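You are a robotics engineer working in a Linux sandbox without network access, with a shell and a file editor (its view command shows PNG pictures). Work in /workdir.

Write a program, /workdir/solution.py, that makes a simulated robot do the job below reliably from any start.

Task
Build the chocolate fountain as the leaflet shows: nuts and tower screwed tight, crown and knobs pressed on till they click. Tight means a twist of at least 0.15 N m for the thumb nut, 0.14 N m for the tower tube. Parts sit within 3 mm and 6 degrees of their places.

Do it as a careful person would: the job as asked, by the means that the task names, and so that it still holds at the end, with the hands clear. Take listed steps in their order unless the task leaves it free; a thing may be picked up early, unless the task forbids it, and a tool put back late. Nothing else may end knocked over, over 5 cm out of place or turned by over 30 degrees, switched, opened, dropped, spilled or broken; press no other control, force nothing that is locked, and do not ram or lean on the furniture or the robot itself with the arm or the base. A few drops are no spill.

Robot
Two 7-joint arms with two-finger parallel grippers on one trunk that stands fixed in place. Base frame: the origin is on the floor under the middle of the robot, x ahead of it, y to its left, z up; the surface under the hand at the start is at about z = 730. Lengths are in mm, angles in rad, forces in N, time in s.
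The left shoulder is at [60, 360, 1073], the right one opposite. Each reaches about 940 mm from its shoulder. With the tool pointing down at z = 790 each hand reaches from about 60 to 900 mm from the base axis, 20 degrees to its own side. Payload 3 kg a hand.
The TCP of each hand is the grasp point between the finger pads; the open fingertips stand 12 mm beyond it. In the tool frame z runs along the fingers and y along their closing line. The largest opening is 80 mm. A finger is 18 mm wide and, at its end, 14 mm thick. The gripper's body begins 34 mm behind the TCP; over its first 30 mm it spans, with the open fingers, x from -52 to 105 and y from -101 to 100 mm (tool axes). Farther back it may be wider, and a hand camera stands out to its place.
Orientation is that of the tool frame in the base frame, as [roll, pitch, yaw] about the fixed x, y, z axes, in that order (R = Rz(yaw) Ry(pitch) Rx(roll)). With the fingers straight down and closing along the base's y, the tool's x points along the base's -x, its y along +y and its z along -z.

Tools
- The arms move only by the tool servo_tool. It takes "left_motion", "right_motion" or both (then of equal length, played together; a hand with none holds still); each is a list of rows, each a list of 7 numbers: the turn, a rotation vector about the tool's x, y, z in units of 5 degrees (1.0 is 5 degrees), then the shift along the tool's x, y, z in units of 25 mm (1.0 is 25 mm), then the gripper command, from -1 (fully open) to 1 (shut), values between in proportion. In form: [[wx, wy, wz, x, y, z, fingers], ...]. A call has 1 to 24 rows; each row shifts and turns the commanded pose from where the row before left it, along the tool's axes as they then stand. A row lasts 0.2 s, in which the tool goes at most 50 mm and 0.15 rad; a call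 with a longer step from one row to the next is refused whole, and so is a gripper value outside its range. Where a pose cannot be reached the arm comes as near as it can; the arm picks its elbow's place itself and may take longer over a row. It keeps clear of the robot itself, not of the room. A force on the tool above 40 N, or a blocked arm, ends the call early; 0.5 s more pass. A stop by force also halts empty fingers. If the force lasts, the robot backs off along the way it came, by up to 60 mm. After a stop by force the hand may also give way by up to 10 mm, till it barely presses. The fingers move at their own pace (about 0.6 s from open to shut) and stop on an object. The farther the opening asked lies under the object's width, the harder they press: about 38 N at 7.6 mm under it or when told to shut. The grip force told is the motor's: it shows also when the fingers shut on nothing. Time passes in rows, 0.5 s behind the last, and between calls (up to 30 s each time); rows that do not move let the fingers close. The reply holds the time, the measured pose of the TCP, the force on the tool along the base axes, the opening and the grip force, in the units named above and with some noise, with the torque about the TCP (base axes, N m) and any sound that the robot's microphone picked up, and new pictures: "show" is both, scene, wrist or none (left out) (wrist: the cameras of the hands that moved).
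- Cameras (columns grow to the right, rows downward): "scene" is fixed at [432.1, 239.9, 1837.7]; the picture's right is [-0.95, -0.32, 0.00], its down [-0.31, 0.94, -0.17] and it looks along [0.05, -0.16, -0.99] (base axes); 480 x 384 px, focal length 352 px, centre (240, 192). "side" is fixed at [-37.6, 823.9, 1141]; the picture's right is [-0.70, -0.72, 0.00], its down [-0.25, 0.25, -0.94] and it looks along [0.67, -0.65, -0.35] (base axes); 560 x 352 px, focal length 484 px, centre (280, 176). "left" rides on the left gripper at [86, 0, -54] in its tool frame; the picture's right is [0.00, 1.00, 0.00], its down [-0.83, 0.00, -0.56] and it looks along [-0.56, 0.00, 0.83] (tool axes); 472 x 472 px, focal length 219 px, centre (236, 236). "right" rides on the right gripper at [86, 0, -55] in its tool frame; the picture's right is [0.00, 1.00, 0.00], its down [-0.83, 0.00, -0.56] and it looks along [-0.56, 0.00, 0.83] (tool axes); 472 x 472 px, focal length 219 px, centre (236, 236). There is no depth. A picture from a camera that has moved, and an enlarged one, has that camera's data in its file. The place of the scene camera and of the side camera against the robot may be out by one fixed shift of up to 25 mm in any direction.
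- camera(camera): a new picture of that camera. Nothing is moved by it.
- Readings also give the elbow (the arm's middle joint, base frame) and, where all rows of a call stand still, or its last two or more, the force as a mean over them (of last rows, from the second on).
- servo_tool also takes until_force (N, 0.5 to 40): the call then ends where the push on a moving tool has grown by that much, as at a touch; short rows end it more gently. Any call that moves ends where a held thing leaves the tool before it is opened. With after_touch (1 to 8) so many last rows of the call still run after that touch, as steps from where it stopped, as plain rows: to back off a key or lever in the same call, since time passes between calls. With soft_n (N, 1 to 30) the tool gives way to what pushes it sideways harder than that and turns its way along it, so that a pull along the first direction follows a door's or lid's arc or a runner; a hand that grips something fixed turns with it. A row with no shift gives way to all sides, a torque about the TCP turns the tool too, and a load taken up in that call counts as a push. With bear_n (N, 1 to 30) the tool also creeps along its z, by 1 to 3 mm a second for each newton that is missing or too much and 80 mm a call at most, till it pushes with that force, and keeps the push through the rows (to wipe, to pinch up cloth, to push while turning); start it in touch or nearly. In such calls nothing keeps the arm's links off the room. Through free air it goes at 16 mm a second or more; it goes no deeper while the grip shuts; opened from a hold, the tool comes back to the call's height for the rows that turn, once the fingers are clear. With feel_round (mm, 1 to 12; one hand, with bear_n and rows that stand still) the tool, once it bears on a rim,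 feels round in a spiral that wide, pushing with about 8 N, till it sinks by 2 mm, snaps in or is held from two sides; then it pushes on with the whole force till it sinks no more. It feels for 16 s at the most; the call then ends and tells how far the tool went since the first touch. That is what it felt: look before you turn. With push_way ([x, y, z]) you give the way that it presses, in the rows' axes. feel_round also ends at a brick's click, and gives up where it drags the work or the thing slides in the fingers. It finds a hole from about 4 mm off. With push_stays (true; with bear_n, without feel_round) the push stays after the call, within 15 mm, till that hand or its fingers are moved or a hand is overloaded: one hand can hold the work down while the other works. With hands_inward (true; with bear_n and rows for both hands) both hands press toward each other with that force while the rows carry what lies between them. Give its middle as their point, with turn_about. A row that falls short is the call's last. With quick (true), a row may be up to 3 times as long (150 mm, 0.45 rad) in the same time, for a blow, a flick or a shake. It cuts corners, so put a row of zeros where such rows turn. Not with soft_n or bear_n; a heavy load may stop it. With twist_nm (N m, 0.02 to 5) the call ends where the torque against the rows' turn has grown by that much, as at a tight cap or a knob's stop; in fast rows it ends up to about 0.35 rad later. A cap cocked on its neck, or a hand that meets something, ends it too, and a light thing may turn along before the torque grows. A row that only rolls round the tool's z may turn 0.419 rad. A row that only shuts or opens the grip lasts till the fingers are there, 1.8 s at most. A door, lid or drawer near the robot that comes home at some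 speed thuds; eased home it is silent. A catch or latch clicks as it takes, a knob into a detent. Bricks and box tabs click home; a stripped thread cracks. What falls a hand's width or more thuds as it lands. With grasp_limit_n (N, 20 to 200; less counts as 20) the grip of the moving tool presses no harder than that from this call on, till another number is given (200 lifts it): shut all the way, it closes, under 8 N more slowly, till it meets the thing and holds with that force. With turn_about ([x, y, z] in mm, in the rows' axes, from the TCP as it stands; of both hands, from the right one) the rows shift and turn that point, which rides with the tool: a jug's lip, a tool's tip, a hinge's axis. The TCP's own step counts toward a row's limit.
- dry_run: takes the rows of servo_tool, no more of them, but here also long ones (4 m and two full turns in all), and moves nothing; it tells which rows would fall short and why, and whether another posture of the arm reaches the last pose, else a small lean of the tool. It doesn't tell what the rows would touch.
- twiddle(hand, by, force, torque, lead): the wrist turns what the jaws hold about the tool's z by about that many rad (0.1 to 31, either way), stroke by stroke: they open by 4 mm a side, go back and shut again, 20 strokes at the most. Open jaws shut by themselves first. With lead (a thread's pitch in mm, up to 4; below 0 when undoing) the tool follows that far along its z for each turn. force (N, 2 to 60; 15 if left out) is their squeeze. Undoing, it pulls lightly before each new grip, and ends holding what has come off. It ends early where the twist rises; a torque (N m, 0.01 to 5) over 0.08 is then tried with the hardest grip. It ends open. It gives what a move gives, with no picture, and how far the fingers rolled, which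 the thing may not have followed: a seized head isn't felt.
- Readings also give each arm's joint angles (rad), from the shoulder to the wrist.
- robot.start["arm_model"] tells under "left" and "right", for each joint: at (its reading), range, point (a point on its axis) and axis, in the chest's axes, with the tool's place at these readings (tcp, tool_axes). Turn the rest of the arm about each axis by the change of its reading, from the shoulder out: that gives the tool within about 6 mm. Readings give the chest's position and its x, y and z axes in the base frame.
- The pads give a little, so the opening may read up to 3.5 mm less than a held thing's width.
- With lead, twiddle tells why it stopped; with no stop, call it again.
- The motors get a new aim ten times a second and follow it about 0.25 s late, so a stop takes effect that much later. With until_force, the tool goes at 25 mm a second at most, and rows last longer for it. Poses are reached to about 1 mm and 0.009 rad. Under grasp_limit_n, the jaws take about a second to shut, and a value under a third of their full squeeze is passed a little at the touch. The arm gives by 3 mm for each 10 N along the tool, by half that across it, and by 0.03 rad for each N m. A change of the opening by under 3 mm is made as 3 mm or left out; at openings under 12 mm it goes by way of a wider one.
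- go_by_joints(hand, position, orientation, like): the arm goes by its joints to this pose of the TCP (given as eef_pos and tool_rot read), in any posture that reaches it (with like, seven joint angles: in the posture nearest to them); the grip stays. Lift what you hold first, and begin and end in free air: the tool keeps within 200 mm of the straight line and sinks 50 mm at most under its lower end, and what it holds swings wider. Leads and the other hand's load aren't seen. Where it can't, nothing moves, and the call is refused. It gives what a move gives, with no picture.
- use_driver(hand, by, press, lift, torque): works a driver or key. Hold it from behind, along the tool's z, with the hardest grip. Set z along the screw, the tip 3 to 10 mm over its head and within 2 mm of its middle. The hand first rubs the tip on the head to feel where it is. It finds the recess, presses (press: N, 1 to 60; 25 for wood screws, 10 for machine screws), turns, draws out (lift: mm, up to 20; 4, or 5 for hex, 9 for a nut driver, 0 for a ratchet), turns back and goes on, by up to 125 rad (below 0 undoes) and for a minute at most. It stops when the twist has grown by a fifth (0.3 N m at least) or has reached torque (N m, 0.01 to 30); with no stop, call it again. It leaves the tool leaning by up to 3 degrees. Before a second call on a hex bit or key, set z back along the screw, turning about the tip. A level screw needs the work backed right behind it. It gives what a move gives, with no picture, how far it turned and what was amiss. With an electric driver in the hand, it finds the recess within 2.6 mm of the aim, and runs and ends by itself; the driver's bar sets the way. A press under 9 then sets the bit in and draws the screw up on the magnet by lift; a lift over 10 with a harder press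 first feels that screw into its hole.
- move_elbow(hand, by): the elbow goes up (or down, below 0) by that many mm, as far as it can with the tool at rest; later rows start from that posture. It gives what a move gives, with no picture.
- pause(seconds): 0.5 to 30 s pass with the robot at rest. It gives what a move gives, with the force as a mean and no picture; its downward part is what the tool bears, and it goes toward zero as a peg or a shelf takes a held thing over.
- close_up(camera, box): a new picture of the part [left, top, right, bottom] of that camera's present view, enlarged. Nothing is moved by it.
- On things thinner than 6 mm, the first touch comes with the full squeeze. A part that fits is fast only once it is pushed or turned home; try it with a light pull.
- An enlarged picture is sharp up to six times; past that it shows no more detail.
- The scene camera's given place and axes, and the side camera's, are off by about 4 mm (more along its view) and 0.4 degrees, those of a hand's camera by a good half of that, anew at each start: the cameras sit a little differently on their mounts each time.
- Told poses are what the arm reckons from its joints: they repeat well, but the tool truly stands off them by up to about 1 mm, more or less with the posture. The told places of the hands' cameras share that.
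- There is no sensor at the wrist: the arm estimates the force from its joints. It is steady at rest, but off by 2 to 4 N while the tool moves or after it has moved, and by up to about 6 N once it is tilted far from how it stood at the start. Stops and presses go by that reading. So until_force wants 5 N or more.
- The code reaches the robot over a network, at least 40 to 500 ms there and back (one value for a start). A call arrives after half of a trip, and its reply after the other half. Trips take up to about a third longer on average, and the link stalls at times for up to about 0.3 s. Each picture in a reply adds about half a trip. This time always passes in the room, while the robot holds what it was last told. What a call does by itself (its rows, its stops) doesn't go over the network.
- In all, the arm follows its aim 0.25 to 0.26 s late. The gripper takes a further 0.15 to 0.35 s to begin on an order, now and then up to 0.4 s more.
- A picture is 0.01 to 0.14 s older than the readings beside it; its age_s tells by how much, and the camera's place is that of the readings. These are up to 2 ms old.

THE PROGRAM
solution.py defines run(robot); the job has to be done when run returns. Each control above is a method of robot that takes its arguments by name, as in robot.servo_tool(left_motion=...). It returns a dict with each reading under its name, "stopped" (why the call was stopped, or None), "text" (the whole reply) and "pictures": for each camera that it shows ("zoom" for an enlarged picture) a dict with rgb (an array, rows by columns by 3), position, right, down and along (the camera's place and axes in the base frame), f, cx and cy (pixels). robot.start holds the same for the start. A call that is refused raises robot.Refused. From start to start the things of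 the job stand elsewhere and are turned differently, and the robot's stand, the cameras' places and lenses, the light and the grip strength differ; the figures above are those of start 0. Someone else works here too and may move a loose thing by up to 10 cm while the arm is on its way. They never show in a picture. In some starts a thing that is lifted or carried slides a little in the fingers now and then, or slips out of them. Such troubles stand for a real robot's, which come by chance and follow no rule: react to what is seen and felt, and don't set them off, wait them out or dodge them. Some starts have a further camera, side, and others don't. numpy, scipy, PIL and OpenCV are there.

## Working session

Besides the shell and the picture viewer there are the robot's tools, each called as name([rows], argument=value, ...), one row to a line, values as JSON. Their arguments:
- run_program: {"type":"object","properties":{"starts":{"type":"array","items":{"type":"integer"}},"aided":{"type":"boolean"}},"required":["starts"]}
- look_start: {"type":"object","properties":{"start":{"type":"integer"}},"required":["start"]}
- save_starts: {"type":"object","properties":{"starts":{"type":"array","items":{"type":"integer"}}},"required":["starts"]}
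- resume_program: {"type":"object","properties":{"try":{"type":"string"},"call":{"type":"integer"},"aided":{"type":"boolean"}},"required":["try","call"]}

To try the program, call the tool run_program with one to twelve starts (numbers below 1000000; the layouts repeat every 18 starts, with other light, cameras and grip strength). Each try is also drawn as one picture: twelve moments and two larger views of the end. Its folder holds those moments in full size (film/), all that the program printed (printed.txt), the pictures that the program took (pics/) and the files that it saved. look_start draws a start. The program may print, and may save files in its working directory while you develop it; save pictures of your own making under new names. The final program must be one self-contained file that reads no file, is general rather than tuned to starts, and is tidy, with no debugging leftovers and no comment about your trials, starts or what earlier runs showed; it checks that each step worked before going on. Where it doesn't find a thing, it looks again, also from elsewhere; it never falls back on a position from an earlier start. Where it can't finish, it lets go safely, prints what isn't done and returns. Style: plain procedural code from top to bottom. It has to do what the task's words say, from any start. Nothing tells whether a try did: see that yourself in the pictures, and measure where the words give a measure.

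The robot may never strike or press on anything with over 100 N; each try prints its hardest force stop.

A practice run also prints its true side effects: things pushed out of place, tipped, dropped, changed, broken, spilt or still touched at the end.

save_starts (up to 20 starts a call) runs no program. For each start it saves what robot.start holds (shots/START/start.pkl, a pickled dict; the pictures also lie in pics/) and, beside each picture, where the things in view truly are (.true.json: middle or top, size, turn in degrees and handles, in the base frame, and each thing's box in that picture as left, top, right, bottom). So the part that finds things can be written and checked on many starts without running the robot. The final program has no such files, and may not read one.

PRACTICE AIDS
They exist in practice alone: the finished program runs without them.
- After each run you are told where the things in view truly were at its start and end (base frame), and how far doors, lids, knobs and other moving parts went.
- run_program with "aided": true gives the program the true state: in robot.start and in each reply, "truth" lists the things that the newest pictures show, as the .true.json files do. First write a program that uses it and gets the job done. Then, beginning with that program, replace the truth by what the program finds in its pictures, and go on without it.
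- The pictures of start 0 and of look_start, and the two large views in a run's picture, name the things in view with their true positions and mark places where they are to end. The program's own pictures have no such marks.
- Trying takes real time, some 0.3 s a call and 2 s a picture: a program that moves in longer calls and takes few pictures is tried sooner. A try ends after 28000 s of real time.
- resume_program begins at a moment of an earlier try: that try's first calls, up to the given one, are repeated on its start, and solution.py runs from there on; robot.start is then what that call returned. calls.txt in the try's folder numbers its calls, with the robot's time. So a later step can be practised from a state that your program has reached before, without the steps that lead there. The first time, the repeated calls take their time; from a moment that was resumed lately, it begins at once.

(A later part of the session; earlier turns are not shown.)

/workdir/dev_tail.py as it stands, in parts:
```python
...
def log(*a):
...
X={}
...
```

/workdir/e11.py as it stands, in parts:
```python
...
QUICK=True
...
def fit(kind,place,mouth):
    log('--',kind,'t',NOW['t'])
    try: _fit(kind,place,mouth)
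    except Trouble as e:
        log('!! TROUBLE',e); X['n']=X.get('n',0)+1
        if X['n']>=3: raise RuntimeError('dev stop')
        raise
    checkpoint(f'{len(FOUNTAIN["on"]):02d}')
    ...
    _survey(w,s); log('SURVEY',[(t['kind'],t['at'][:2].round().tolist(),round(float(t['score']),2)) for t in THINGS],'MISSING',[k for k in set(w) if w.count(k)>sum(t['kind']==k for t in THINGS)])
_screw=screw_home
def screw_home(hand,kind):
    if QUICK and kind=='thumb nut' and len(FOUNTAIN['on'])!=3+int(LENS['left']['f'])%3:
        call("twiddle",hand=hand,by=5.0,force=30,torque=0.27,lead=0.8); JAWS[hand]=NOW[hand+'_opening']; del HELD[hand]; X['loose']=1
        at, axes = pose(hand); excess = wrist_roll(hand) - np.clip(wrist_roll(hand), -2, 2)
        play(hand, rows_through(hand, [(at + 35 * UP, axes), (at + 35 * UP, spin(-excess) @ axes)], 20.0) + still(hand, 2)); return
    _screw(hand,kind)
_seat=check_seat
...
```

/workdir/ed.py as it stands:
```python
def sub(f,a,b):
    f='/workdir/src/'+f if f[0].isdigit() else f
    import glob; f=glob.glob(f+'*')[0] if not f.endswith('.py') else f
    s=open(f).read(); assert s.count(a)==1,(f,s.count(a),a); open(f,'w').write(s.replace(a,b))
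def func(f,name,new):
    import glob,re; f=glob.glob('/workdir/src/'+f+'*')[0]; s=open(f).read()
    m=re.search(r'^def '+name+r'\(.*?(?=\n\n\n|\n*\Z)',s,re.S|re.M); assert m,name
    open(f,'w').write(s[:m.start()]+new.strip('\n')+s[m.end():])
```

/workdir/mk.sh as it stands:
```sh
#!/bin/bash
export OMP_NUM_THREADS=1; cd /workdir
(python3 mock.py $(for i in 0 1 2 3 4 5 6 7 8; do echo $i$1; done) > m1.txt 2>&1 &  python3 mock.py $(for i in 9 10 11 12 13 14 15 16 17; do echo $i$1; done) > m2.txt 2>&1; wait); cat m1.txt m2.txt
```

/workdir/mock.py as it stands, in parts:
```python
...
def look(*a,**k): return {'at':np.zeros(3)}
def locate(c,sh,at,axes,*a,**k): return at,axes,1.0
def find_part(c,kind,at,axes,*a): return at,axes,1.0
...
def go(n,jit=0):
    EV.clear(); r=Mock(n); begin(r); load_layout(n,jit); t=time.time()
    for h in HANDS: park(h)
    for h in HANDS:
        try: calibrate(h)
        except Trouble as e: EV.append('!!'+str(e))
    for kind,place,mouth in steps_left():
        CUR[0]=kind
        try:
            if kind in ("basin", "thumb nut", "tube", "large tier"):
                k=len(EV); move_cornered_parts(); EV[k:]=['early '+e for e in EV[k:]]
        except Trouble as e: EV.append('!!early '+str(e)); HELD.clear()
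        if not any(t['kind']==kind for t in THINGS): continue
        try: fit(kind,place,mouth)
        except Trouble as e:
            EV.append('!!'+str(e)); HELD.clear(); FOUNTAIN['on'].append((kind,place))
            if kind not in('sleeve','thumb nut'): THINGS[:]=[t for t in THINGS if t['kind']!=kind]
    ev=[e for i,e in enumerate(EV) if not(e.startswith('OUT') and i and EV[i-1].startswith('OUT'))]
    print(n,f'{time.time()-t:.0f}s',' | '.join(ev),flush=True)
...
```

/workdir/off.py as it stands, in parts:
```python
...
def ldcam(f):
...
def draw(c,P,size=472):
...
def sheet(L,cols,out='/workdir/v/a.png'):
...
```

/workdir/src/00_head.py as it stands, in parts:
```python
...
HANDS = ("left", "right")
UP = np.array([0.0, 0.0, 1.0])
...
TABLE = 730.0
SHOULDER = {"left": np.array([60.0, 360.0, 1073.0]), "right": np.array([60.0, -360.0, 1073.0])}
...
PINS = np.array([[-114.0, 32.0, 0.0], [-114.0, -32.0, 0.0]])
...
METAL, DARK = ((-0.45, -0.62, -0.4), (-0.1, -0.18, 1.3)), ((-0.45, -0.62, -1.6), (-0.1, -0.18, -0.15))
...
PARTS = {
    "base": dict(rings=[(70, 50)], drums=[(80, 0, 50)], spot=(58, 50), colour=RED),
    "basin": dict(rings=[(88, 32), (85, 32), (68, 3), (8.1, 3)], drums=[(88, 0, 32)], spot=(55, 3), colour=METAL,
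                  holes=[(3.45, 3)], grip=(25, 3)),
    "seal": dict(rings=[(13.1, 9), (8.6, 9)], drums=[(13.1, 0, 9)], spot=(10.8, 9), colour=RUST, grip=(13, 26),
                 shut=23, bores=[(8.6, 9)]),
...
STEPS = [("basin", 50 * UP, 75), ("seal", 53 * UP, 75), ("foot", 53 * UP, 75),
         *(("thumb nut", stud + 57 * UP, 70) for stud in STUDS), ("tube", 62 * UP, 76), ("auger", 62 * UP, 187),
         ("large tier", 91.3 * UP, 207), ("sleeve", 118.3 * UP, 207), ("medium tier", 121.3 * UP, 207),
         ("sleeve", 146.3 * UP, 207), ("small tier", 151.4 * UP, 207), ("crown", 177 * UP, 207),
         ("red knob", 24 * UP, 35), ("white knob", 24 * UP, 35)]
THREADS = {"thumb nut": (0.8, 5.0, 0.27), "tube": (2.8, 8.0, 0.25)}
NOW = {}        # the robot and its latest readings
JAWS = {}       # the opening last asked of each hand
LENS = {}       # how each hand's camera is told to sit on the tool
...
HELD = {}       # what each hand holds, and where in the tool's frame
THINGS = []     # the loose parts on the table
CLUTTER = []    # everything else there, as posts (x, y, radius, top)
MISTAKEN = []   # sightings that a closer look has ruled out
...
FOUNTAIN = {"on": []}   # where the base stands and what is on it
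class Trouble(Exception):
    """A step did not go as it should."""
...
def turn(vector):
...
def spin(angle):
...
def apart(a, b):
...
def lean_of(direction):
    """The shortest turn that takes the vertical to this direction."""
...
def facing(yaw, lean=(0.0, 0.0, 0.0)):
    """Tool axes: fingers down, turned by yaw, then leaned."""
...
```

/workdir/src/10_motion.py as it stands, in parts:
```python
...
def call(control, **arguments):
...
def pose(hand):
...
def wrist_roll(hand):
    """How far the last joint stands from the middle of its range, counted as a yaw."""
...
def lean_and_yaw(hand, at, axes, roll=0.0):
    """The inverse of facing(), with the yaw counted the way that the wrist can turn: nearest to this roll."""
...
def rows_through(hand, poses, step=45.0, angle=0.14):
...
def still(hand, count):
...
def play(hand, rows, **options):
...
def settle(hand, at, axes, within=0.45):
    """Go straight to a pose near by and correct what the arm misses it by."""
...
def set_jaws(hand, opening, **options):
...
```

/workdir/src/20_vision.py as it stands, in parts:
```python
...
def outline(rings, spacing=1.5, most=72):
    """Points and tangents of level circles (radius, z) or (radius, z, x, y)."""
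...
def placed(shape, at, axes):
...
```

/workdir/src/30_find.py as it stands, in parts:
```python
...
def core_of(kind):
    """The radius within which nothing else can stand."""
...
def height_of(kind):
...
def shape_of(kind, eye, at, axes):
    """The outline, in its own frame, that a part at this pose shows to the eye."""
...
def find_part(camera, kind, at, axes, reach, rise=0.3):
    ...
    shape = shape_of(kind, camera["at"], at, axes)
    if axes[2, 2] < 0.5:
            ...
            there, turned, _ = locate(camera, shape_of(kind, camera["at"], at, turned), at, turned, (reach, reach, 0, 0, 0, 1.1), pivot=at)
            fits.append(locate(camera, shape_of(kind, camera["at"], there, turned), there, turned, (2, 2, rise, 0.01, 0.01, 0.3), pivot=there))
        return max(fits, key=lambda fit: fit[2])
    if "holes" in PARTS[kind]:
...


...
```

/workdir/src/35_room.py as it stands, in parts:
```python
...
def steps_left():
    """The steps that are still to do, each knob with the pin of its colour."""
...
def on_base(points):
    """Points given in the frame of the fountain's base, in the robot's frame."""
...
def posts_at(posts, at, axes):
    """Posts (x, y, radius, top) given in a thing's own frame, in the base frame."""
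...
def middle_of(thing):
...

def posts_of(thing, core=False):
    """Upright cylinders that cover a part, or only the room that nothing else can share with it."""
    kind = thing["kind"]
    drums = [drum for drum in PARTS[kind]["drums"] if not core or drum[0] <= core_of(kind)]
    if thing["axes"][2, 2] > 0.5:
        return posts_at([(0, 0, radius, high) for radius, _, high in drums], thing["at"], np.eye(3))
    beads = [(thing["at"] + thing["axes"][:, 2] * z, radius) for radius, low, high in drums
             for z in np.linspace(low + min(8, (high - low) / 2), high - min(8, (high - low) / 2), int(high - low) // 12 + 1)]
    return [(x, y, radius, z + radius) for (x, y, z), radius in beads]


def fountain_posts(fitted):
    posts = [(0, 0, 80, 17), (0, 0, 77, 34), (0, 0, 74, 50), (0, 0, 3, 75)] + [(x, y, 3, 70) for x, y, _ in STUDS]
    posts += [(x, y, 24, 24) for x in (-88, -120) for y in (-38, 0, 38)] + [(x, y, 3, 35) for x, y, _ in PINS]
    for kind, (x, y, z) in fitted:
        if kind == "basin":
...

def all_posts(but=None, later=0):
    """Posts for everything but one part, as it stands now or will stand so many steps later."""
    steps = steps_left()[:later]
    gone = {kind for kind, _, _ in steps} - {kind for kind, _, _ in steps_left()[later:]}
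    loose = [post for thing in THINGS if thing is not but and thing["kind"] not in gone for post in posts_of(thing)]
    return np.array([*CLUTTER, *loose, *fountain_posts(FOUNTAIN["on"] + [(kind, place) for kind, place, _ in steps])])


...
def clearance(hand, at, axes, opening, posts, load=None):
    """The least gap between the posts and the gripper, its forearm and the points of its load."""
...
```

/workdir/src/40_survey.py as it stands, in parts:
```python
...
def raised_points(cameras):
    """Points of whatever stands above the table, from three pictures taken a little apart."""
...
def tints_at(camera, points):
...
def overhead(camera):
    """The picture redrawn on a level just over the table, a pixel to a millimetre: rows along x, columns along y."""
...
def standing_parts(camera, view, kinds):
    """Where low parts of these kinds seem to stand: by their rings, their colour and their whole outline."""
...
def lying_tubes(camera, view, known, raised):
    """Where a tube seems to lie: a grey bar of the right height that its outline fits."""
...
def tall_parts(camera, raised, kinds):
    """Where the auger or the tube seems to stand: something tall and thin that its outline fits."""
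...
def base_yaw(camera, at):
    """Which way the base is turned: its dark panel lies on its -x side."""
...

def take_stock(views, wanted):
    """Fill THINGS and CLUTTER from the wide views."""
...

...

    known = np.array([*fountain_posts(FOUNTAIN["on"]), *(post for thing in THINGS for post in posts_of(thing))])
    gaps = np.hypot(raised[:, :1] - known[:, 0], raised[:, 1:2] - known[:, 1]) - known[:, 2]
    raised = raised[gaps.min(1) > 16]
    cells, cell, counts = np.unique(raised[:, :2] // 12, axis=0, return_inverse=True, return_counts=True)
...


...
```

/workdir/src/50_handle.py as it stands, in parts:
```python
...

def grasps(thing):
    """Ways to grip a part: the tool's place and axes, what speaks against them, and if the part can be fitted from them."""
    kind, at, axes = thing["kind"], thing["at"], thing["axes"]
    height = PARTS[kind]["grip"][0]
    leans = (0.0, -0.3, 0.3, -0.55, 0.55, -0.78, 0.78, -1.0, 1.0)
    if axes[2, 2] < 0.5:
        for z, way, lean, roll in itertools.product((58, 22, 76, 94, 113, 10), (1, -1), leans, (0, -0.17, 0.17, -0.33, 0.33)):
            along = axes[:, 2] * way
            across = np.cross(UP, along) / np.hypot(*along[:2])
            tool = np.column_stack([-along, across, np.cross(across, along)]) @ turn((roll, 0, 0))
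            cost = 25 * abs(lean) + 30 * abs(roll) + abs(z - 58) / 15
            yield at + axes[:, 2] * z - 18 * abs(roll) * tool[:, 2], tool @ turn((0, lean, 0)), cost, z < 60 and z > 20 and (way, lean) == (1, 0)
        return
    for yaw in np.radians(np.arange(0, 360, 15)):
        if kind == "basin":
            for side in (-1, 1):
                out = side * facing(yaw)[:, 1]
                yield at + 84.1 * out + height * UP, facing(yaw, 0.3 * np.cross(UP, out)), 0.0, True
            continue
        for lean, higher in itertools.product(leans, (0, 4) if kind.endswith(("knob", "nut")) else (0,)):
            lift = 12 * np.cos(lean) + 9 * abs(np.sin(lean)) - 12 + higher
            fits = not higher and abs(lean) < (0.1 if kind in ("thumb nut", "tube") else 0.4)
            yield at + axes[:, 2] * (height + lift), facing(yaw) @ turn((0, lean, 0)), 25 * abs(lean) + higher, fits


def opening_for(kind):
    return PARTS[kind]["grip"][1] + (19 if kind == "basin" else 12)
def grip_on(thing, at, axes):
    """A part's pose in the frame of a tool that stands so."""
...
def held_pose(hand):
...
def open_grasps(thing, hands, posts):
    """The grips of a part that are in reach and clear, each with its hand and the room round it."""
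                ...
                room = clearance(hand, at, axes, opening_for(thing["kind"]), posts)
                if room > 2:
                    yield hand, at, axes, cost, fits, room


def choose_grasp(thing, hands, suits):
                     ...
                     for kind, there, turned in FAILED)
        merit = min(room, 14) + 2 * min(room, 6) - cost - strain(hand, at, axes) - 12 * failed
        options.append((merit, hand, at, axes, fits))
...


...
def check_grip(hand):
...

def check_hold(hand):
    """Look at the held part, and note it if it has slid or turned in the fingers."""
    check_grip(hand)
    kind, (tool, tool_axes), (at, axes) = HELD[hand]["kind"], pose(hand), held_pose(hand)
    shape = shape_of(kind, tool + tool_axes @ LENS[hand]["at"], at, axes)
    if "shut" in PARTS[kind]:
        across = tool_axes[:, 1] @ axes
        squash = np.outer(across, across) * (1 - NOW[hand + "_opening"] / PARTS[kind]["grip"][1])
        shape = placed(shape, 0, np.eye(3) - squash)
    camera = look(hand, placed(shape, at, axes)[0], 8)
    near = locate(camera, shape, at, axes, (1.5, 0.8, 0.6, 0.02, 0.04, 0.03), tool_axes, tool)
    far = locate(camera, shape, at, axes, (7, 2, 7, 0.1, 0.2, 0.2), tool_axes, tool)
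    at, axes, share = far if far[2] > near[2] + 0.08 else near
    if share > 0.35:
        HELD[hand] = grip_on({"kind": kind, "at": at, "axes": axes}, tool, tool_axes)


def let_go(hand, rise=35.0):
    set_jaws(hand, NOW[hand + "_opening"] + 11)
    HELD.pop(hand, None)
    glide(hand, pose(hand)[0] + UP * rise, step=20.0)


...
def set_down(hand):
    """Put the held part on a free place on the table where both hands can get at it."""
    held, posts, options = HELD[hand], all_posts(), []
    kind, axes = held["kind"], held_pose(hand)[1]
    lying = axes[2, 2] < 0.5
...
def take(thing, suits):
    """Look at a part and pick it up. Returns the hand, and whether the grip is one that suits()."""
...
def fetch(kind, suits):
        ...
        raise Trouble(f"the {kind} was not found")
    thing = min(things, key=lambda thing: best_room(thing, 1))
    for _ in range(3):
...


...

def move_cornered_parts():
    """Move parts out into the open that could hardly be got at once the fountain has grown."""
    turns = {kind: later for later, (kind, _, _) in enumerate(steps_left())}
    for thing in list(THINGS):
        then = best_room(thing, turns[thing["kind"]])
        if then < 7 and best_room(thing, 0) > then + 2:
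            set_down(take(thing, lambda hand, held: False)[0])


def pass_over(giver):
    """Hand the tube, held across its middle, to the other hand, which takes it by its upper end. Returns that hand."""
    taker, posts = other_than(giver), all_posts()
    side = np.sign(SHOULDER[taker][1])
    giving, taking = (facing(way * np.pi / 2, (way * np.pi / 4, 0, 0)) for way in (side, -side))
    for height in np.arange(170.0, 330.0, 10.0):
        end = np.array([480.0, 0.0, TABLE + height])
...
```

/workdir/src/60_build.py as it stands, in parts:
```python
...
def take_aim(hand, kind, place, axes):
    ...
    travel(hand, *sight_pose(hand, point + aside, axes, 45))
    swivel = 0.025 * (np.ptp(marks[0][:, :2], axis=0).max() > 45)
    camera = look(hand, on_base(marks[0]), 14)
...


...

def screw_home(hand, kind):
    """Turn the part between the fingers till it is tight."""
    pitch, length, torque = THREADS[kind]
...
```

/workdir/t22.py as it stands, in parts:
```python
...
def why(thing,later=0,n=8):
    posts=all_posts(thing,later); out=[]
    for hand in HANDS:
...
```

View /workdir/v/a.png

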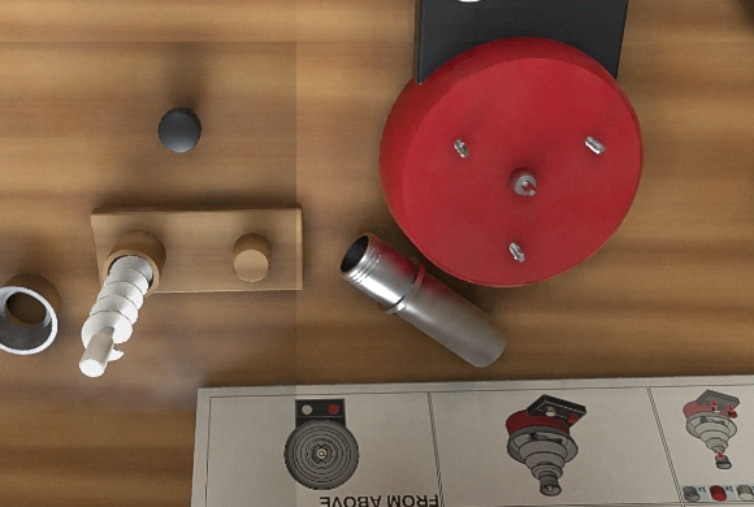

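```bash
cd /workdir; python3 - <<'EOF'
from ed import *
func('50','grasps','''
def grasps(thing):
    """Ways to grip a part: the tool's place and axes, what speaks against them, and if the part can be fitted from them."""
    kind, at, axes = thing["kind"], thing["at"], thing["axes"]
    height = PARTS[kind]["grip"][0]
    leans = (0.0, -0.3, 0.3, -0.55, 0.55, -0.78, 0.78, -1.0, 1.0)
    if axes[2, 2] < 0.5:
        rolls = ((0, 0), (0, 6), (-0.17, 3), (0.17, 3), (-0.12, 6), (0.12, 6), (-0.33, 6), (0.33, 6))
        for z, way, lean, (roll, higher) in itertools.product((58, 22, 76, 94, 113, 10), (1, -1), leans, rolls):
            along = axes[:, 2] * way
            across = np.cross(UP, along) / np.hypot(*along[:2])
            tool = np.column_stack([-along, across, np.cross(across, along)]) @ turn((roll, 0, 0))
            cost = 25 * abs(lean) + 25 * abs(roll) + higher + abs(z - 58) / 15
            yield at + axes[:, 2] * z - higher * tool[:, 2], tool @ turn((0, lean, 0)), cost, z in (22, 58) and (way, lean) == (1, 0)
        return
    for yaw in np.radians(np.arange(0, 360, 15)):
        if kind == "basin":
            for side in (-1, 1):
                out = side * facing(yaw)[:, 1]
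                yield at + 84.1 * out + height * UP, facing(yaw, 0.3 * np.cross(UP, out)), 0.0, True
            continue
        for lean, higher in itertools.product(leans, (0, 4) if kind.endswith(("knob", "nut")) else (0,)):
            lift = 12 * np.cos(lean) + 9 * abs(np.sin(lean)) - 12 + higher
            tool = facing(yaw, lean_of(axes[:, 2])) @ turn((0, lean, 0))
            yield at + axes[:, 2] * (height + lift), tool, 25 * abs(lean) + 1.5 * higher, not higher and abs(lean) < 0.4
''')
func('50','check_hold','''
def check_hold(hand):
    """Look at the held part, and note it if it has slid or turned in the fingers."""
    check_grip(hand)
    kind, (tool, tool_axes), (at, axes) = HELD[hand]["kind"], pose(hand), held_pose(hand)
    eye = tool + tool_axes @ LENS[hand]["at"]
    camera = look(hand, placed(shape_of(kind, eye, at, axes), at, axes)[0], 10)
    across = tool_axes[:, 1] @ axes
    squash = np.outer(across, across) * (1 - NOW[hand + "_opening"] / PARTS[kind]["grip"][1]) * ("shut" in PARTS[kind])
    tight, wide = (1.5, 0.8, 0.6, 0.02, 0.04, 0.03), (7, 2, 7, 0.1, 0.2, 0.2)
    best = 0.3
    for tilt, reach, doubt in [(0, tight, 0.0), (0, wide, 0.08)] + [(tilt, wide, 0.15) for tilt in (-0.35, 0.35, -0.7, 0.7)]:
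        if tilt and best > 0.5:
            break
        swing = turn(tilt * tool_axes[:, 1])
        guess = tool + swing @ (at - tool), swing @ axes
        shape = placed(shape_of(kind, eye, *guess), 0, np.eye(3) - squash)
        there, turned, share = locate(camera, shape, *guess, reach, tool_axes, tool)
        if share - doubt > best:
            best = share - doubt
            HELD[hand] = grip_on({"kind": kind, "at": there, "axes": turned}, tool, tool_axes)
''')
sub('30','''            fits.append(locate(camera, shape_of(kind, camera["at"], there, turned), there, turned, (2, 2, rise, 0.01, 0.01, 0.3), pivot=there))
''','''            for lean in (0.07, 0.01):
                shape = shape_of(kind, camera["at"], there, turned)
                there, turned, share = locate(camera, shape, there, turned, (50 * lean, 50 * lean, rise, lean, lean, 0.3))
            fits.append((there, turned, share))
''')
sub('00','''    "basin": dict(''','''    "base with basin": dict(rings=[(88, 82), (85, 82)], drums=[(88, 0, 82)], spot=(86.5, 82), colour=METAL),
    "basin": dict(''')
s=open('src/40_survey.py').read()
i=s.index('def take_stock'); j=s.index('    known = np.array([*fountain_posts')
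s=s[:i]+'''def find_base(cameras):
    """Note where the base stands, unless it is still where it was measured to be."""
    kind = "base with basin" if FOUNTAIN["on"] else "base"
    sightings = [(thing, camera) for camera, view in cameras for thing in standing_parts(camera, view, [kind])]
    if not sightings or any(apart(thing["at"], FOUNTAIN["at"]) < 9 for thing, _ in sightings if "at" in FOUNTAIN):
        return
    base, camera = max(sightings, key=lambda entry: entry[0]["score"])
    FOUNTAIN.update(at=base["at"], axes=spin(base_yaw(camera, base["at"])))
    rings = outline([(radius, 24) for radius in range(12, 21)])[0]
    reds = [np.percentile(tints_at(camera, on_base(rings + pin))[:, 0], 90) for pin in PINS]
    FOUNTAIN.setdefault("pins", {"red knob": PINS[np.argmax(reds)], "white knob": PINS[np.argmin(reds)]})


def mistakes_about(thing):
    return sum(kind == thing["kind"] and apart(at, thing["at"]) < 12 for kind, at in MISTAKEN)


def admit(sightings, least, wanted, before):
    """Add the most credible sightings to THINGS, as far as such parts are missing and there is room for them."""
    def credit(thing):
        again = any(other["kind"] == thing["kind"] and apart(other["at"], thing["at"]) < 15 for other in before)
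        beyond = min(apart(middle_of(thing), shoulder) for shoulder in SHOULDER.values()) - 820
        return thing["score"] + 0.25 * again - 0.35 * mistakes_about(thing) - max(beyond, 0) / 400

    for thing in sorted(sightings, key=credit, reverse=True):
        missing = wanted.count(thing["kind"]) > sum(other["kind"] == thing["kind"] for other in THINGS)
        taken = [*fountain_posts(FOUNTAIN["on"]), *(post for other in THINGS for post in posts_of(other, True))]
        room = all(apart(middle_of(thing), post) > post[2] + core_of(thing["kind"]) - 14 for post in taken)
        if thing["score"] > least and missing and room:
            THINGS.append(thing)


def take_stock(views, wanted):
    """Fill THINGS and CLUTTER from the wide views. A part that is hidden now is taken to be where it was last seen."""
    raised = np.vstack([raised_points(views[hand][:3]) for hand in HANDS])
    cameras = [(views[hand][3], overhead(views[hand][3])) for hand in HANDS]
    find_base(cameras)
    if "at" not in FOUNTAIN:
        raise Trouble("the base was not found")
    before = [dict(thing, score=1.0) for thing in THINGS if not mistakes_about(thing)]
    THINGS.clear()
    tall = [thing for camera, _ in cameras for thing in tall_parts(camera, raised, wanted)]
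    low = [thing for camera, view in cameras for thing in standing_parts(camera, view, set(wanted) - {"tube", "auger"})]
    admit([thing for thing in tall if thing["kind"] == "auger"], 0.33, wanted, before)
    admit(low, 0.45, wanted, before)
    if "tube" in wanted:
        admit(tall + [thing for camera, view in cameras for thing in lying_tubes(camera, view, THINGS, raised)], 0.35, wanted, before)
    admit(before, 0.0, wanted, [])

'''+s[j:]
open('src/40_survey.py','w').write(s)
func('60','screw_home','''
def screw_home(hand, kind, place):
    """Take the part anew, true to its thread, and turn it till it is tight."""
    pitch, length, torque = THREADS[kind]
    set_jaws(hand, NOW[hand + "_opening"] + 11)
    del HELD[hand]
    at, axes = on_base(place) + UP * (length + PARTS[kind]["grip"][0]), facing(lean_and_yaw(hand, *pose(hand))[1])
    settle(hand, at, axes)
    for _ in range(int(length / pitch) + 2):
        reply = call("twiddle", hand=hand, by=12.0, force=30, torque=torque, lead=pitch)
        if reply["stopped"]:
            break
    JAWS[hand] = NOW[hand + "_opening"]
    at, axes = pose(hand)
    excess = wrist_roll(hand) - np.clip(wrist_roll(hand), -2, 2)
    play(hand, rows_through(hand, [(at + 35 * UP, axes), (at + 35 * UP, spin(-excess) @ axes)], 20.0) + still(hand, 2))
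    if "twist" not in (reply["stopped"] or ""):
        raise Trouble(f"the {kind} did not get tight")
''')
sub('60','screw_home(hand, kind)\n','screw_home(hand, kind, place)\n')
sub('60','swivel = 0.025 * (np.ptp(marks[0][:, :2], axis=0).max() > 45)','swivel = (0.06 if kind == "basin" else 0.025) * (np.ptp(marks[0][:, :2], axis=0).max() > 45)')
sub('/workdir/e11.py','''def screw_home(hand,kind):
    if QUICK and kind=='thumb nut' and len(FOUNTAIN['on'])!=3+int(LENS['left']['f'])%3:
        call("twiddle",hand=hand,by=5.0,force=30,torque=0.27,lead=0.8); JAWS[hand]=NOW[hand+'_opening']; del HELD[hand]; X['loose']=1
''','''def screw_home(hand,kind,place):
    if QUICK and kind=='thumb nut' and len(FOUNTAIN['on'])!=3+int(LENS['left']['f'])%3:
        set_jaws(hand,35); del HELD[hand]; X['loose']=1
''')
sub('/workdir/e11.py','_screw(hand,kind)','_screw(hand,kind,place)')
EOF
python3 - <<'EOF'
exec(open('/workdir/off.py').read())
ims=[]
for f,at in (('027_start0/c215',(700.4,-93.7,742)),):
    c=ldcam(f'/workdir/runs/{f}.pkl'); t=time.time(); at=np.array(at); A=np.eye(3)
    for r in (14,2):
        at,A,s=find_part(c,'auger',at,A,r); print(at,np.degrees(lean_of(A[:,2])),s,at+71.5*A[:,2],time.time()-t)
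    ims.append(draw(c,placed(shape_of('auger',c['at'],at,A),at,A)[0]))
sheet(ims,1)
EOF
./mk.sh .1
```

```text
[700.15 -88.82 742.1 ] [ 4.1   0.73 -0.  ] 0.5 [701.06 -93.93 813.41] 1.3820617198944092
[699.74 -88.6  742.1 ] [ 4.29  1.06 -0.  ] 0.4647887323943662 [701.07 -93.96 813.39] 2.7435171604156494
0 16s early move seal | medium tier:r l0.30 r21
Traceback (most recent call last):
  File "/workdir/mock.py", line 75, in <module>
    for a in sys.argv[1:]: go(*map(int,a.split('.')))
                           ~~^^^^^^^^^^^^^^^^^^^^^^^^
  File "/workdir/mock.py", line 65, in go
    k=len(EV); move_cornered_parts(); EV[k:]=['early '+e for e in EV[k:]]
               ~~~~~~~~~~~~~~~~~~~^^
  File "<string>", line 1182, in move_cornered_parts
KeyError: 'thumb nut'
9 15s early thumb nut:l l0.30 r11 | early move thumb nut | move tube
10 17s early tube:r l0.41 r5 | early move tube
11 11s early tube:l l0.33 r3 | early move tube
12 10s tube:l l0.05 r3
13 16s move tube
14 13s seal:r l0.30 r16 | thumb nut:r l0.00 r6 | white knob:r l0.30 r12
15 30s tube:r l0.74 r6 | move tube
16 10s early seal:r l0.30 r8 | early move seal | tube:r l0.33 r14 | medium tier:r l0.78 r24 | move medium tier
17 14s thumb nut:l l0.00 r4 | tube:l l0.05 r4 | auger:r l0.30 r40 | medium tier:r l0.30 r24
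```

```bash
cd /workdir; python3 - <<'EOF'
from ed import *
sub('/workdir/mock.py',"            if kind not in('sleeve','thumb nut'): THINGS[:]=[t for t in THINGS if t['kind']!=kind]","            if kind not in [s[0] for s in steps_left()]: THINGS[:]=[t for t in THINGS if t['kind']!=kind]")
EOF
./mk.sh .1 | grep -E '^[0-8] |!!|OUT'; ./mk.sh .2 | grep -E '^5 |!!|OUT'
```

```text
0 13s early move seal | medium tier:r l0.30 r21
1 14s early red knob:r l0.30 r4 | early move red knob | foot:l l0.30 r3 | !!no hand can get at the thumb nut | !!no hand can get at the thumb nut | !!no hand can get at the thumb nut | tube:r l0.04 r4 | medium tier:r l0.30 r22 | red knob:l l0.30 r19
2 10s tube:r l0.18 r16 | move tube
3 15s early move seal | seal:r l0.30 r7 | move tube | sleeve:l l0.30 r40
4 22s early thumb nut:r l0.30 r10 | early move thumb nut | thumb nut:l l0.00 r6 | sleeve:l l0.30 r40
5 19s !!no hand can get at the tube
6 16s 
7 14s thumb nut:r l0.30 r16 | red knob:r l0.30 r40 | white knob:r l0.30 r40
8 21s early move white knob | move tube | white knob:r l0.30 r18
5 20s !!no hand can get at the tube
11 21s !!no hand can get at the tube | medium tier:r l0.78 r2 | move medium tier
```

```bash
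cd /workdir; sed -i 's/n=int(sys.argv\[1\]); begin(Mock(n)); load_layout(n); why(\[t for t in THINGS if t\[.kind.\]==sys.argv\[2\]\]\[0\],int(sys.argv\[3\]))/n,j=map(int,sys.argv[1].split(".")); begin(Mock(n)); load_layout(n,j); [why(t,int(sys.argv[3]),4) for t in THINGS if t["kind"]==sys.argv[2]]/' t22.py; for a in "5.0 tube 0" "5.1 tube 0" "11.2 tube 0" "1.1 thumb_nut 0"; do set -- $a; python3 t22.py $1 "${2/_/ }" $3 | sed -E 's/ +/ /g'; done
```

```text
tube [ 720.49 -130.8 753.19] [ 0.6 0.8 -0.05] [659.85 -35.89 730. ]
-0.7 right z 94 toolz [ 0.21 0.44 -0.87] post [659.85 -35.89 74. 780. ] [ 9. 49.5 -27. ]
-0.9 right z 94 toolz [-0.03 -0.04 -1. ] post [882. -90. 4. 823.4] [ -31. -102. -50.]
-1.2 right z 94 toolz [-0.03 -0.04 -1. ] post [ 858. -114. 4. 787.41] [ 0. -102. -37.]
-1.3 right z 94 toolz [ 0.17 0.47 -0.87] post [659.85 -35.89 74. 780. ] [ 9. 49.5 -27. ]
tube [ 724.72 -133.02 753.19] [ 0.6 0.8 -0.05] [659.85 -35.89 730. ]
-0.0 right z 113 toolz [ 0.21 0.44 -0.87] post [ 882. -102. 4. 823.4] [ -24. -102. -37.]
-0.2 right z 94 toolz [ 0.06 0.26 -0.96] post [ 858. -102. 4. 806.35] [-24. -85. -37.]
-0.4 right z 76 toolz [ 0.07 0.55 -0.83] post [ 846. -150. 4. 767.] [ 0. -102. -37.]
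-0.6 right z 94 toolz [-0.03 -0.04 -1. ] post [882. -90. 4. 823.59] [ -31. -102. -50.]
tube [829.66 169.59 753.06] [ 0.3 -0.95 -0.05] [640.08 118.98 730. ]
0.8 left z 22 toolz [ 0.37 -0.15 -0.92] post [822. 138. 4. 764.87] [ 0. -23.5 12. ]
0.7 left z 10 toolz [ 0.41 -0.38 -0.83] post [810. 150. 4. 762.25] [ 0. -23.5 12. ]
0.7 left z 10 toolz [ 0.42 -0.57 -0.71] post [810. 138. 4. 754.51] [ -9. -23.5 12. ]
0.3 left z 22 toolz [ 0.3 0.14 -0.94] post [822. 138. 4. 764.87] [ -9. -23.5 12. ]
thumb nut [ 549.09 -372.22 730. ] [-0. 0. 1.] [719.88 -62.8 730. ]
38.1 right z 37 toolz [ 0.3 -0. -0.96] post [ 612.72 -422.02 16.2 763.44] [ -9. -32.5 12. ]
38.1 right z 37 toolz [ 0.3 -0. -0.96] post [ 612.72 -422.02 16.2 763.44] [ 9. 32.5 12. ]
37.7 right z 33 toolz [ 0.3 -0. -0.96] post [ 498.78 -427.71 12.4 747. ] [ 9. -38.5 -10. ]
37.7 right z 33 toolz [ 0.3 -0. -0.96] post [ 498.78 -427.71 12.4 747. ] [ -9. 38.5 -10. ]
thumb nut [ 712.15 -478.56 730. ] [0. 0. 1.] [719.88 -62.8 730. ]
0.1 right z 34 toolz [ 0.68 0.18 -0.71] post [ 618. -522. 4. 767.04] [ 95. -14. -52.]
0.1 right z 38 toolz [ 0.68 0.18 -0.71] post [ 618. -522. 4. 767.04] [ 95. -14. -52.]
-0.4 right z 37 toolz [ 0.21 0.21 -0.96] post [ 673.96 -476.81 21.5 772.35] [ 9. 32.5 12. ]
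-0.6 right z 38 toolz [ 0.37 0.37 -0.85] post [ 673.96 -476.81 21.5 772.35] [ 9. 38.5 -10. ]
thumb nut [ 731.86 -203.87 730. ] [-0. 0. 1.] [719.88 -62.8 730. ]
29.4 right z 37 toolz [-0.26 0.15 -0.96] post [719.88 -62.8 74. 780. ] [ 0. 102. -37.]
25.6 right z 33 toolz [-0.26 0.15 -0.96] post [719.88 -62.8 74. 780. ] [ 24. 102. -37.]
22.9 right z 37 toolz [-0.21 0.21 -0.96] post [ 781.61 -205.19 11. 742. ] [-9. 32.5 12. ]
22.0 right z 35 toolz [ 0. -0. -1.] post [719.88 -62.8 74. 780. ] [ -24. -102. -37.]
```

```bash
cd /workdir; python3 - <<'EOF'
from ed import *
func('35','posts_of','''
def posts_of(thing, core=False):
    """Upright cylinders that cover a part, or only the room that nothing else can share with it."""
    kind, at, along = thing["kind"], thing["at"], thing["axes"][:, 2]
    drums = [drum for drum in PARTS[kind]["drums"] if not core or drum[0] <= core_of(kind)]
    if along[2] > 0.5:
        return posts_at([(0, 0, radius, high) for radius, _, high in drums], at, np.eye(3))
    posts = []
    for radius, low, high in drums:
        for z in np.clip(np.linspace(low + 2, high - 2, int(high - low) // 9 + 1), 4, height_of(kind) - 4):
            for side in np.linspace(6 - radius, radius - 6, int(radius) // 6 + 1):
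                x, y, level = at + z * along + side * np.cross(UP, along)
                posts.append((x, y, 6.0, level + radius))
    return posts
''')
sub('35','''def all_posts(but=None, later=0):
    """Posts for everything but one part, as it stands now or will stand so many steps later."""''','''def all_posts(*but, later=0):
    """Posts for everything but these parts, as it stands now or will stand so many steps later."""''')
sub('35','''    loose = [post for thing in THINGS if thing is not but and thing["kind"] not in gone for post in posts_of(thing)]
''','''    things = [thing for thing in THINGS if thing["kind"] not in gone and not any(thing is other for other in but)]
    loose = [post for thing in things for post in posts_of(thing)]
''')
sub('40','raised = raised[gaps.min(1) > 16]','raised = raised[gaps.min(1) > np.where(raised[:, 2] < TABLE + 45, 32, 16)]')
sub('50','if room > 2:','if room > -2:')
sub('50','(58, 22, 76, 94, 113, 10)','(58, 22, 76, 94, 104, 114, 10)')
sub('50','key=lambda thing: best_room(thing, 1))','key=lambda thing: apart(thing["at"], (400, 0)) - 100 * best_room(thing))')
func('50','best_room','''
def best_room(thing, *without, later=0):
    """How much room, up to 8 mm, there is to grip a part now or so many steps later."""
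    best = -2.0
    for *_, room in open_grasps(thing, HANDS, all_posts(thing, *without, later=later)):
        best = max(best, room)
        if best > 8:
            return 8.0
    return best
''')
func('50','move_cornered_parts','''
def move_cornered_parts():
    """Move parts into the open that could hardly be got at once the fountain has grown, or what blocks them."""
    turns = {kind: later for later, (kind, _, _) in enumerate(steps_left())}
    for thing in list(THINGS):
        later = turns[thing["kind"]]
        then = best_room(thing, later=later)
        if then < 7 and best_room(thing) > then + 1:
            set_down(take(thing, lambda hand, held: False)[0])
        elif then < 2:
            for other in [other for other in THINGS if other is not thing and apart(middle_of(other), middle_of(thing)) < 130]:
                if min(best_room(thing, other, later=later), best_room(other)) > 4:
                    set_down(take(other, lambda hand, held: False)[0])
                    break
''')
sub('50','''                THINGS.append(thing)
                return thing''','''                THINGS.append(dict(thing, score=1.0))
                return THINGS[-1]''')
sub('/workdir/t22.py','all_posts(thing,later)','all_posts(thing,later=later)')
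EOF
export OMP_NUM_THREADS=1; (python3 t21.py 0 $(seq 36 44) > m1.txt 2>&1 &  python3 t21.py 0 $(seq 45 53) > m2.txt 2>&1; wait); cat m1.txt m2.txt | sed "s/MISS \[\] //; s/BAD \[\] //; s/low \[\] //; s/'//g" | grep -E 'MISS|BAD|low|Error'
```

```text
42 0 31s yaw2 red 32.0 low [(basin, 0.47)] white [[574.0, -185.0]]
53 0 42s yaw-2 red 32.0 low [(auger, 0.53)] white [[793.0, -95.0]]
```

```bash
cd /workdir; ./mk.sh; ./mk.sh .3 | grep -E '^(5|1) |!!|OUT|Error'
```

```text
0 17s medium tier:r l0.30 r16 | white knob:l l0.30 r9
1 14s early red knob:r l0.30 r4 | early move red knob | foot:l l0.30 r1 | thumb nut:r l0.00 r5 | tube:r l0.13 r16 | red knob:l l0.30 r19
2 15s tube:r l0.35 r22 | move tube
3 15s early move seal | seal:r l0.30 r11 | move tube | sleeve:l l0.30 r40
4 14s sleeve:l l0.30 r40
5 24s tube:r l0.27 r-2 | move tube
6 16s 
7 16s red knob:r l0.30 r40 | white knob:r l0.30 r40
8 19s early move white knob | move tube | white knob:r l0.30 r18
9 15s thumb nut:l l0.30 r15 | move tube
10 22s early tube:r l0.26 r8 | early move tube | tube:r l0.05 r1
11 16s early tube:l l0.33 r7 | early move tube
12 15s tube:l l0.05 r2
13 18s move tube
14 14s seal:r l0.30 r8 | white knob:r l0.30 r20
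15 14s tube:r l0.33 r1
16 12s early seal:r l0.30 r9 | early move seal | tube:r l0.33 r14 | medium tier:r l0.78 r24 | move medium tier
17 15s tube:l l0.33 r14 | auger:r l0.31 r40 | medium tier:r l0.30 r23
1 12s early red knob:r l0.30 r4 | early move red knob | foot:l l0.30 r0 | thumb nut:r l0.30 r12 | thumb nut:r l0.00 r5 | tube:r l0.18 r14 | medium tier:r l0.30 r22 | red knob:l l0.30 r19
5 16s tube:r l0.30 r-1 | move tube
```

```bash
cd /workdir; python3 - <<'EOF'
from ed import *
sub('50','min(room, 14) + 2 * min(room, 6)','min(room, 14) + 4 * min(room, 5)')
sub('50','''    held, posts, options = HELD[hand], all_posts(), []
''','''    held, posts, options = HELD[hand], np.vstack([all_posts(), all_posts(later=len(STEPS))]), []
''')
sub('50','best_room(thing) > then + 1:','best_room(thing) > then + 0.5:')
sub('/workdir/e11.py',"X['n']>=3","X['n']>=4")
EOF
cat >> e11.py <<'EOF'
_sd=set_down
def set_down(hand):
    log('-- (set down',HELD[hand]['kind'],')'); r=_sd(hand); log('   put at',r['at']); return r
_mc=move_cornered_parts
def move_cornered_parts():
    try: _mc()
    except Trouble as e:
        log('!! TROUBLE early',e); X['n']=X.get('n',0)+1
        if X['n']>=4: raise RuntimeError('dev stop')
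        raise
_pu=pick_up
def pick_up(h,thing,at,axes):
    log('   pick',thing['kind'],h,at,'lean',round(np.linalg.norm(lean_of(-axes[:,2])),2),'room',round(clearance(h,at,axes,opening_for(thing['kind']),all_posts(thing)),1)); return _pu(h,thing,at,axes)
_ch=check_hold
def check_hold(h):
    a=HELD[h]; _ch(h); b=HELD[h]; d=np.linalg.norm(a['at']-b['at']); t=np.degrees(np.linalg.norm(np.cross(a['axes'][:,2],b['axes'][:,2])))
    if a is b: log('?? HOLD not seen',a['kind'])
    elif d>2 or t>3: log('?? HOLD moved',a['kind'],b['at']-a['at'],round(t,1))
EOF
python3 build.py e11.py
```

```text
(no output)
```

run_program(starts=[54,55,59,70])

```text
start 54: the program ran to its end; ended at 1038 s after 423 calls; force stops 0; side effects: none; picture: runs/030_start54/film.png
truly, at the start (base frame, mm): fountain base middle [639.0, 150.0, 767.0], turned -93.0 degrees; fountain basin middle [546.0, 359.0, 746.0], turned -90.0 degrees; shaft seal middle [808.0, 211.0, 734.0], turned -132.0 degrees; tower foot middle [747.0, 308.0, 741.0], turned -159.0 degrees; auger middle [700.0, -89.0, 814.0], turned -97.0 degrees; large tier middle [717.0, 490.0, 743.0], turned -103.0 degrees; spacer sleeve middle [448.0, 507.0, 737.0], turned 115.0 degrees; medium tier middle [731.0, -229.0, 742.0], turned 170.0 degrees; spacer sleeve middle [581.0, 494.0, 737.0], turned 118.0 degrees; small tier middle [483.0, -222.0, 741.0], turned 45.0 degrees; thumb nut middle [491.0, 191.0, 745.0], turned 139.0 degrees; thumb nut middle [482.0, 239.0, 745.0], turned 177.0 degrees; thumb nut middle [485.0, -94.0, 745.0], turned 112.0 degrees; tower tube middle [563.0, -50.0, 750.0], turned 117.0 degrees; crown middle [447.0, -18.0, 745.0], turned -8.0 degrees; heat knob middle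 [490.0, 59.0, 739.0], turned 150.0 degrees
truly, at the end (base frame, mm): fountain base middle [638.0, 150.0, 767.0], turned -95.0 degrees; fountain basin middle [669.0, 149.0, 796.0], turned -96.0 degrees; shaft seal middle [669.0, 148.0, 787.0], turned -96.0 degrees; tower foot middle [662.0, 139.0, 794.0], turned 145.0 degrees; auger middle [668.0, 148.0, 863.0], turned -98.0 degrees; large tier middle [668.0, 148.0, 835.0], turned -102.0 degrees; spacer sleeve middle [668.0, 148.0, 855.0], turned 108.0 degrees; medium tier middle [668.0, 148.0, 864.0], turned -73.0 degrees; spacer sleeve middle [668.0, 148.0, 883.0], turned 115.0 degrees; small tier middle [668.0, 148.0, 893.0], turned 42.0 degrees; thumb nut middle [650.0, 187.0, 807.0], turned 119.0 degrees; thumb nut middle [644.0, 112.0, 807.0], turned 112.0 degrees; thumb nut middle [713.0, 144.0, 802.0], turned 42.0 degrees; tower tube middle [668.0, 148.0, 854.0], turned -109.0 degrees; crown middle [668.0, 148.0, 922.0], turned -12.0 degrees; heat knob middle [558.0, 189.0, 763.0], turned -123.0 degrees
the foot is not where it was seen
The fountain is built.

start 55: the program ran to its end; ended at 434 s after 230 calls; force stops 1, the hardest at 40 N; side effects: fountain nut1 is still touched; picture: runs/030_start55/film.png
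truly, at the start (base frame, mm): fountain base middle [689.0, -69.0, 767.0], turned -82.0 degrees; fountain basin middle [549.0, 199.0, 746.0], turned -87.0 degrees; shaft seal middle [515.0, -78.0, 734.0], turned 11.0 degrees; tower foot middle [821.0, 90.0, 741.0], turned 0.0 degrees; auger middle [836.0, -294.0, 814.0], turned -69.0 degrees; large tier middle [842.0, 248.0, 743.0], turned 13.0 degrees; spacer sleeve middle [509.0, 341.0, 737.0], turned -60.0 degrees; medium tier middle [853.0, -415.0, 742.0], turned -153.0 degrees; spacer sleeve middle [670.0, 336.0, 737.0], turned -91.0 degrees; small tier middle [589.0, -257.0, 741.0], turned -112.0 degrees; thumb nut middle [548.0, -378.0, 745.0], turned -27.0 degrees; thumb nut middle [733.0, -206.0, 745.0], turned -22.0 degrees; thumb nut middle [719.0, -481.0, 745.0], turned 96.0 degrees; tower tube middle [654.0, -465.0, 750.0], turned -164.0 degrees; crown middle [725.0, -343.0, 745.0], turned 175.0 degrees; heat knob middle [842.0, -115.0, 739.0], turned -162.0 degrees
truly, at the end (base frame, mm): fountain base middle [689.0, -69.0, 767.0], turned -82.0 degrees; fountain basin middle [719.0, -63.0, 796.0], turned -82.0 degrees; shaft seal middle [719.0, -64.0, 787.0], turned 6.0 degrees; tower foot middle [713.0, -56.0, 794.0], turned 38.0 degrees; auger middle [836.0, -294.0, 814.0], turned -69.0 degrees; large tier middle [842.0, 248.0, 743.0], turned 13.0 degrees; spacer sleeve middle [509.0, 341.0, 737.0], turned -60.0 degrees; medium tier middle [853.0, -415.0, 742.0], turned -153.0 degrees; spacer sleeve middle [670.0, 336.0, 737.0], turned -91.0 degrees; small tier middle [589.0, -257.0, 741.0], turned -112.0 degrees; thumb nut middle [548.0, -378.0, 745.0], turned -27.0 degrees; thumb nut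 middle [836.0, -28.0, 831.0], turned -119.0 degrees; thumb nut middle [719.0, -481.0, 745.0], turned 96.0 degrees; tower tube middle [654.0, -465.0, 750.0], turned -164.0 degrees; crown middle [725.0, -343.0, 745.0], turned 175.0 degrees; heat knob middle [642.0, 62.0, 739.0], turned -177.0 degrees
the fingers met something on their way to the foot
the place for the foot was not seen
the place for the foot was not seen
EXC , in run
    fit(*step)
    ~~~^^^^^^^
  File "solution.py", line 1510, in fit
    if X['n']>=4: raise RuntimeError('dev stop')
                  ^^^^^^^^^^^^^^^^^^^^^^^^^^^^^^
RuntimeError: dev stop

start 59: the program ran to its end; ended at 777 s after 301 calls; force stops 0; side effects: fountain tower is still touched; picture: runs/030_start59/film.png
truly, at the start (base frame, mm): fountain base middle [627.0, -33.0, 767.0], turned -89.0 degrees; fountain basin middle [496.0, 159.0, 746.0], turned -90.0 degrees; shaft seal middle [435.0, 22.0, 734.0], turned 13.0 degrees; tower foot middle [707.0, 186.0, 741.0], turned -94.0 degrees; auger middle [724.0, -270.0, 814.0], turned -89.0 degrees; large tier middle [636.0, 319.0, 743.0], turned -90.0 degrees; spacer sleeve middle [424.0, 317.0, 737.0], turned 70.0 degrees; medium tier middle [611.0, -411.0, 742.0], turned -93.0 degrees; spacer sleeve middle [514.0, 318.0, 737.0], turned -47.0 degrees; small tier middle [455.0, -435.0, 741.0], turned -83.0 degrees; thumb nut middle [635.0, -236.0, 745.0], turned 16.0 degrees; thumb nut middle [388.0, -231.0, 745.0], turned -10.0 degrees; thumb nut middle [432.0, -171.0, 745.0], turned 138.0 degrees; tower tube middle [756.0, -78.0, 750.0], turned 146.0 degrees; crown middle [765.0, -353.0, 745.0], turned 144.0 degrees; heat knob middle [520.0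, -159.0, 739.0], turned 179.0 degrees
truly, at the end (base frame, mm): fountain base middle [626.0, -33.0, 767.0], turned -89.0 degrees; fountain basin middle [657.0, -31.0, 796.0], turned -89.0 degrees; shaft seal middle [658.0, -32.0, 787.0], turned 14.0 degrees; tower foot middle [669.0, -33.0, 794.0], turned -89.0 degrees; auger middle [724.0, -270.0, 814.0], turned -89.0 degrees; large tier middle [636.0, 319.0, 743.0], turned -90.0 degrees; spacer sleeve middle [424.0, 317.0, 737.0], turned 70.0 degrees; medium tier middle [611.0, -411.0, 742.0], turned -93.0 degrees; spacer sleeve middle [514.0, 318.0, 737.0], turned -47.0 degrees; small tier middle [455.0, -435.0, 741.0], turned -83.0 degrees; thumb nut middle [636.0, -71.0, 807.0], turned -28.0 degrees; thumb nut middle [635.0, 5.0, 807.0], turned 51.0 degrees; thumb nut middle [701.0, -32.0, 802.0], turned 122.0 degrees; tower tube middle [655.0, -22.0, 902.0], turned 84.0 degrees; crown middle [765.0, -353.0, 745.0], turned 144.0 degrees; heat knob middle [520.0, -159.0, 739.0], turned 179.0 degrees
the left hand did not get where it was sent
the left hand did not get where it was sent
the left hand did not get where it was sent
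EXC , in run
    fit(*step)
    ~~~^^^^^^^
  File "solution.py", line 1510, in fit
    if X['n']>=4: raise RuntimeError('dev stop')
                  ^^^^^^^^^^^^^^^^^^^^^^^^^^^^^^
RuntimeError: dev stop

start 70: the program ran to its end; ended at 767 s after 314 calls; force stops 0; side effects: fountain large is still touched; picture: runs/030_start70/film.png
truly, at the start (base frame, mm): fountain base middle [682.0, -5.0, 767.0], turned -84.0 degrees; fountain basin middle [596.0, 209.0, 746.0], turned -90.0 degrees; shaft seal middle [848.0, -115.0, 734.0], turned 25.0 degrees; tower foot middle [764.0, 155.0, 741.0], turned 87.0 degrees; auger middle [713.0, -234.0, 813.0], turned -114.0 degrees; large tier middle [810.0, 303.0, 743.0], turned -94.0 degrees; spacer sleeve middle [514.0, 384.0, 737.0], turned 106.0 degrees; medium tier middle [943.0, -349.0, 742.0], turned -3.0 degrees; spacer sleeve middle [683.0, 370.0, 737.0], turned 71.0 degrees; small tier middle [694.0, -339.0, 741.0], turned -178.0 degrees; thumb nut middle [479.0, 89.0, 745.0], turned 22.0 degrees; thumb nut middle [560.0, -231.0, 745.0], turned -102.0 degrees; thumb nut middle [508.0, -237.0, 745.0], turned 179.0 degrees; tower tube middle [659.0, -181.0, 754.0], turned -132.0 degrees; crown middle [516.0, -361.0, 745.0], turned 80.0 degrees; heat knob middle [547.0, -134.0, 739.0], turned 37.0 degrees
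truly, at the end (base frame, mm): fountain base middle [681.0, -5.0, 767.0], turned -85.0 degrees; fountain basin middle [712.0, -3.0, 796.0], turned -85.0 degrees; tower foot middle [707.0, -12.0, 794.0], turned 155.0 degrees; auger middle [711.0, -1.0, 863.0], turned -92.0 degrees; large tier middle [750.0, -18.0, 964.0], turned -129.0 degrees; spacer sleeve middle [514.0, 384.0, 737.0], turned 106.0 degrees; medium tier middle [943.0, -349.0, 742.0], turned -3.0 degrees; spacer sleeve middle [683.0, 370.0, 737.0], turned 71.0 degrees; small tier middle [694.0, -339.0, 741.0], turned -178.0 degrees; thumb nut middle [756.0, 2.0, 802.0], turned 38.0 degrees; thumb nut middle [693.0, -42.0, 807.0], turned -128.0 degrees; thumb nut middle [687.0, 34.0, 807.0], turned -71.0 degrees; tower tube middle [712.0, -2.0, 854.0], turned -98.0 degrees; crown middle [516.0, -361.0, 745.0], turned 80.0 degrees; heat knob middle [547.0, -134.0, 739.0], turned 37.0 degrees; flow knob middle [586.0, -319.0, 739.0], turned -132.0 degrees
the fingers met something on their way to the large tier
the place for the large tier was not seen
the place for the large tier was not seen
EXC , in run
    fit(*step)
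    ~~~^^^^^^^
  File "solution.py", line 1510, in fit
    if X['n']>=4: raise RuntimeError('dev stop')
                  ^^^^^^^^^^^^^^^^^^^^^^^^^^^^^^
RuntimeError: dev stop
```

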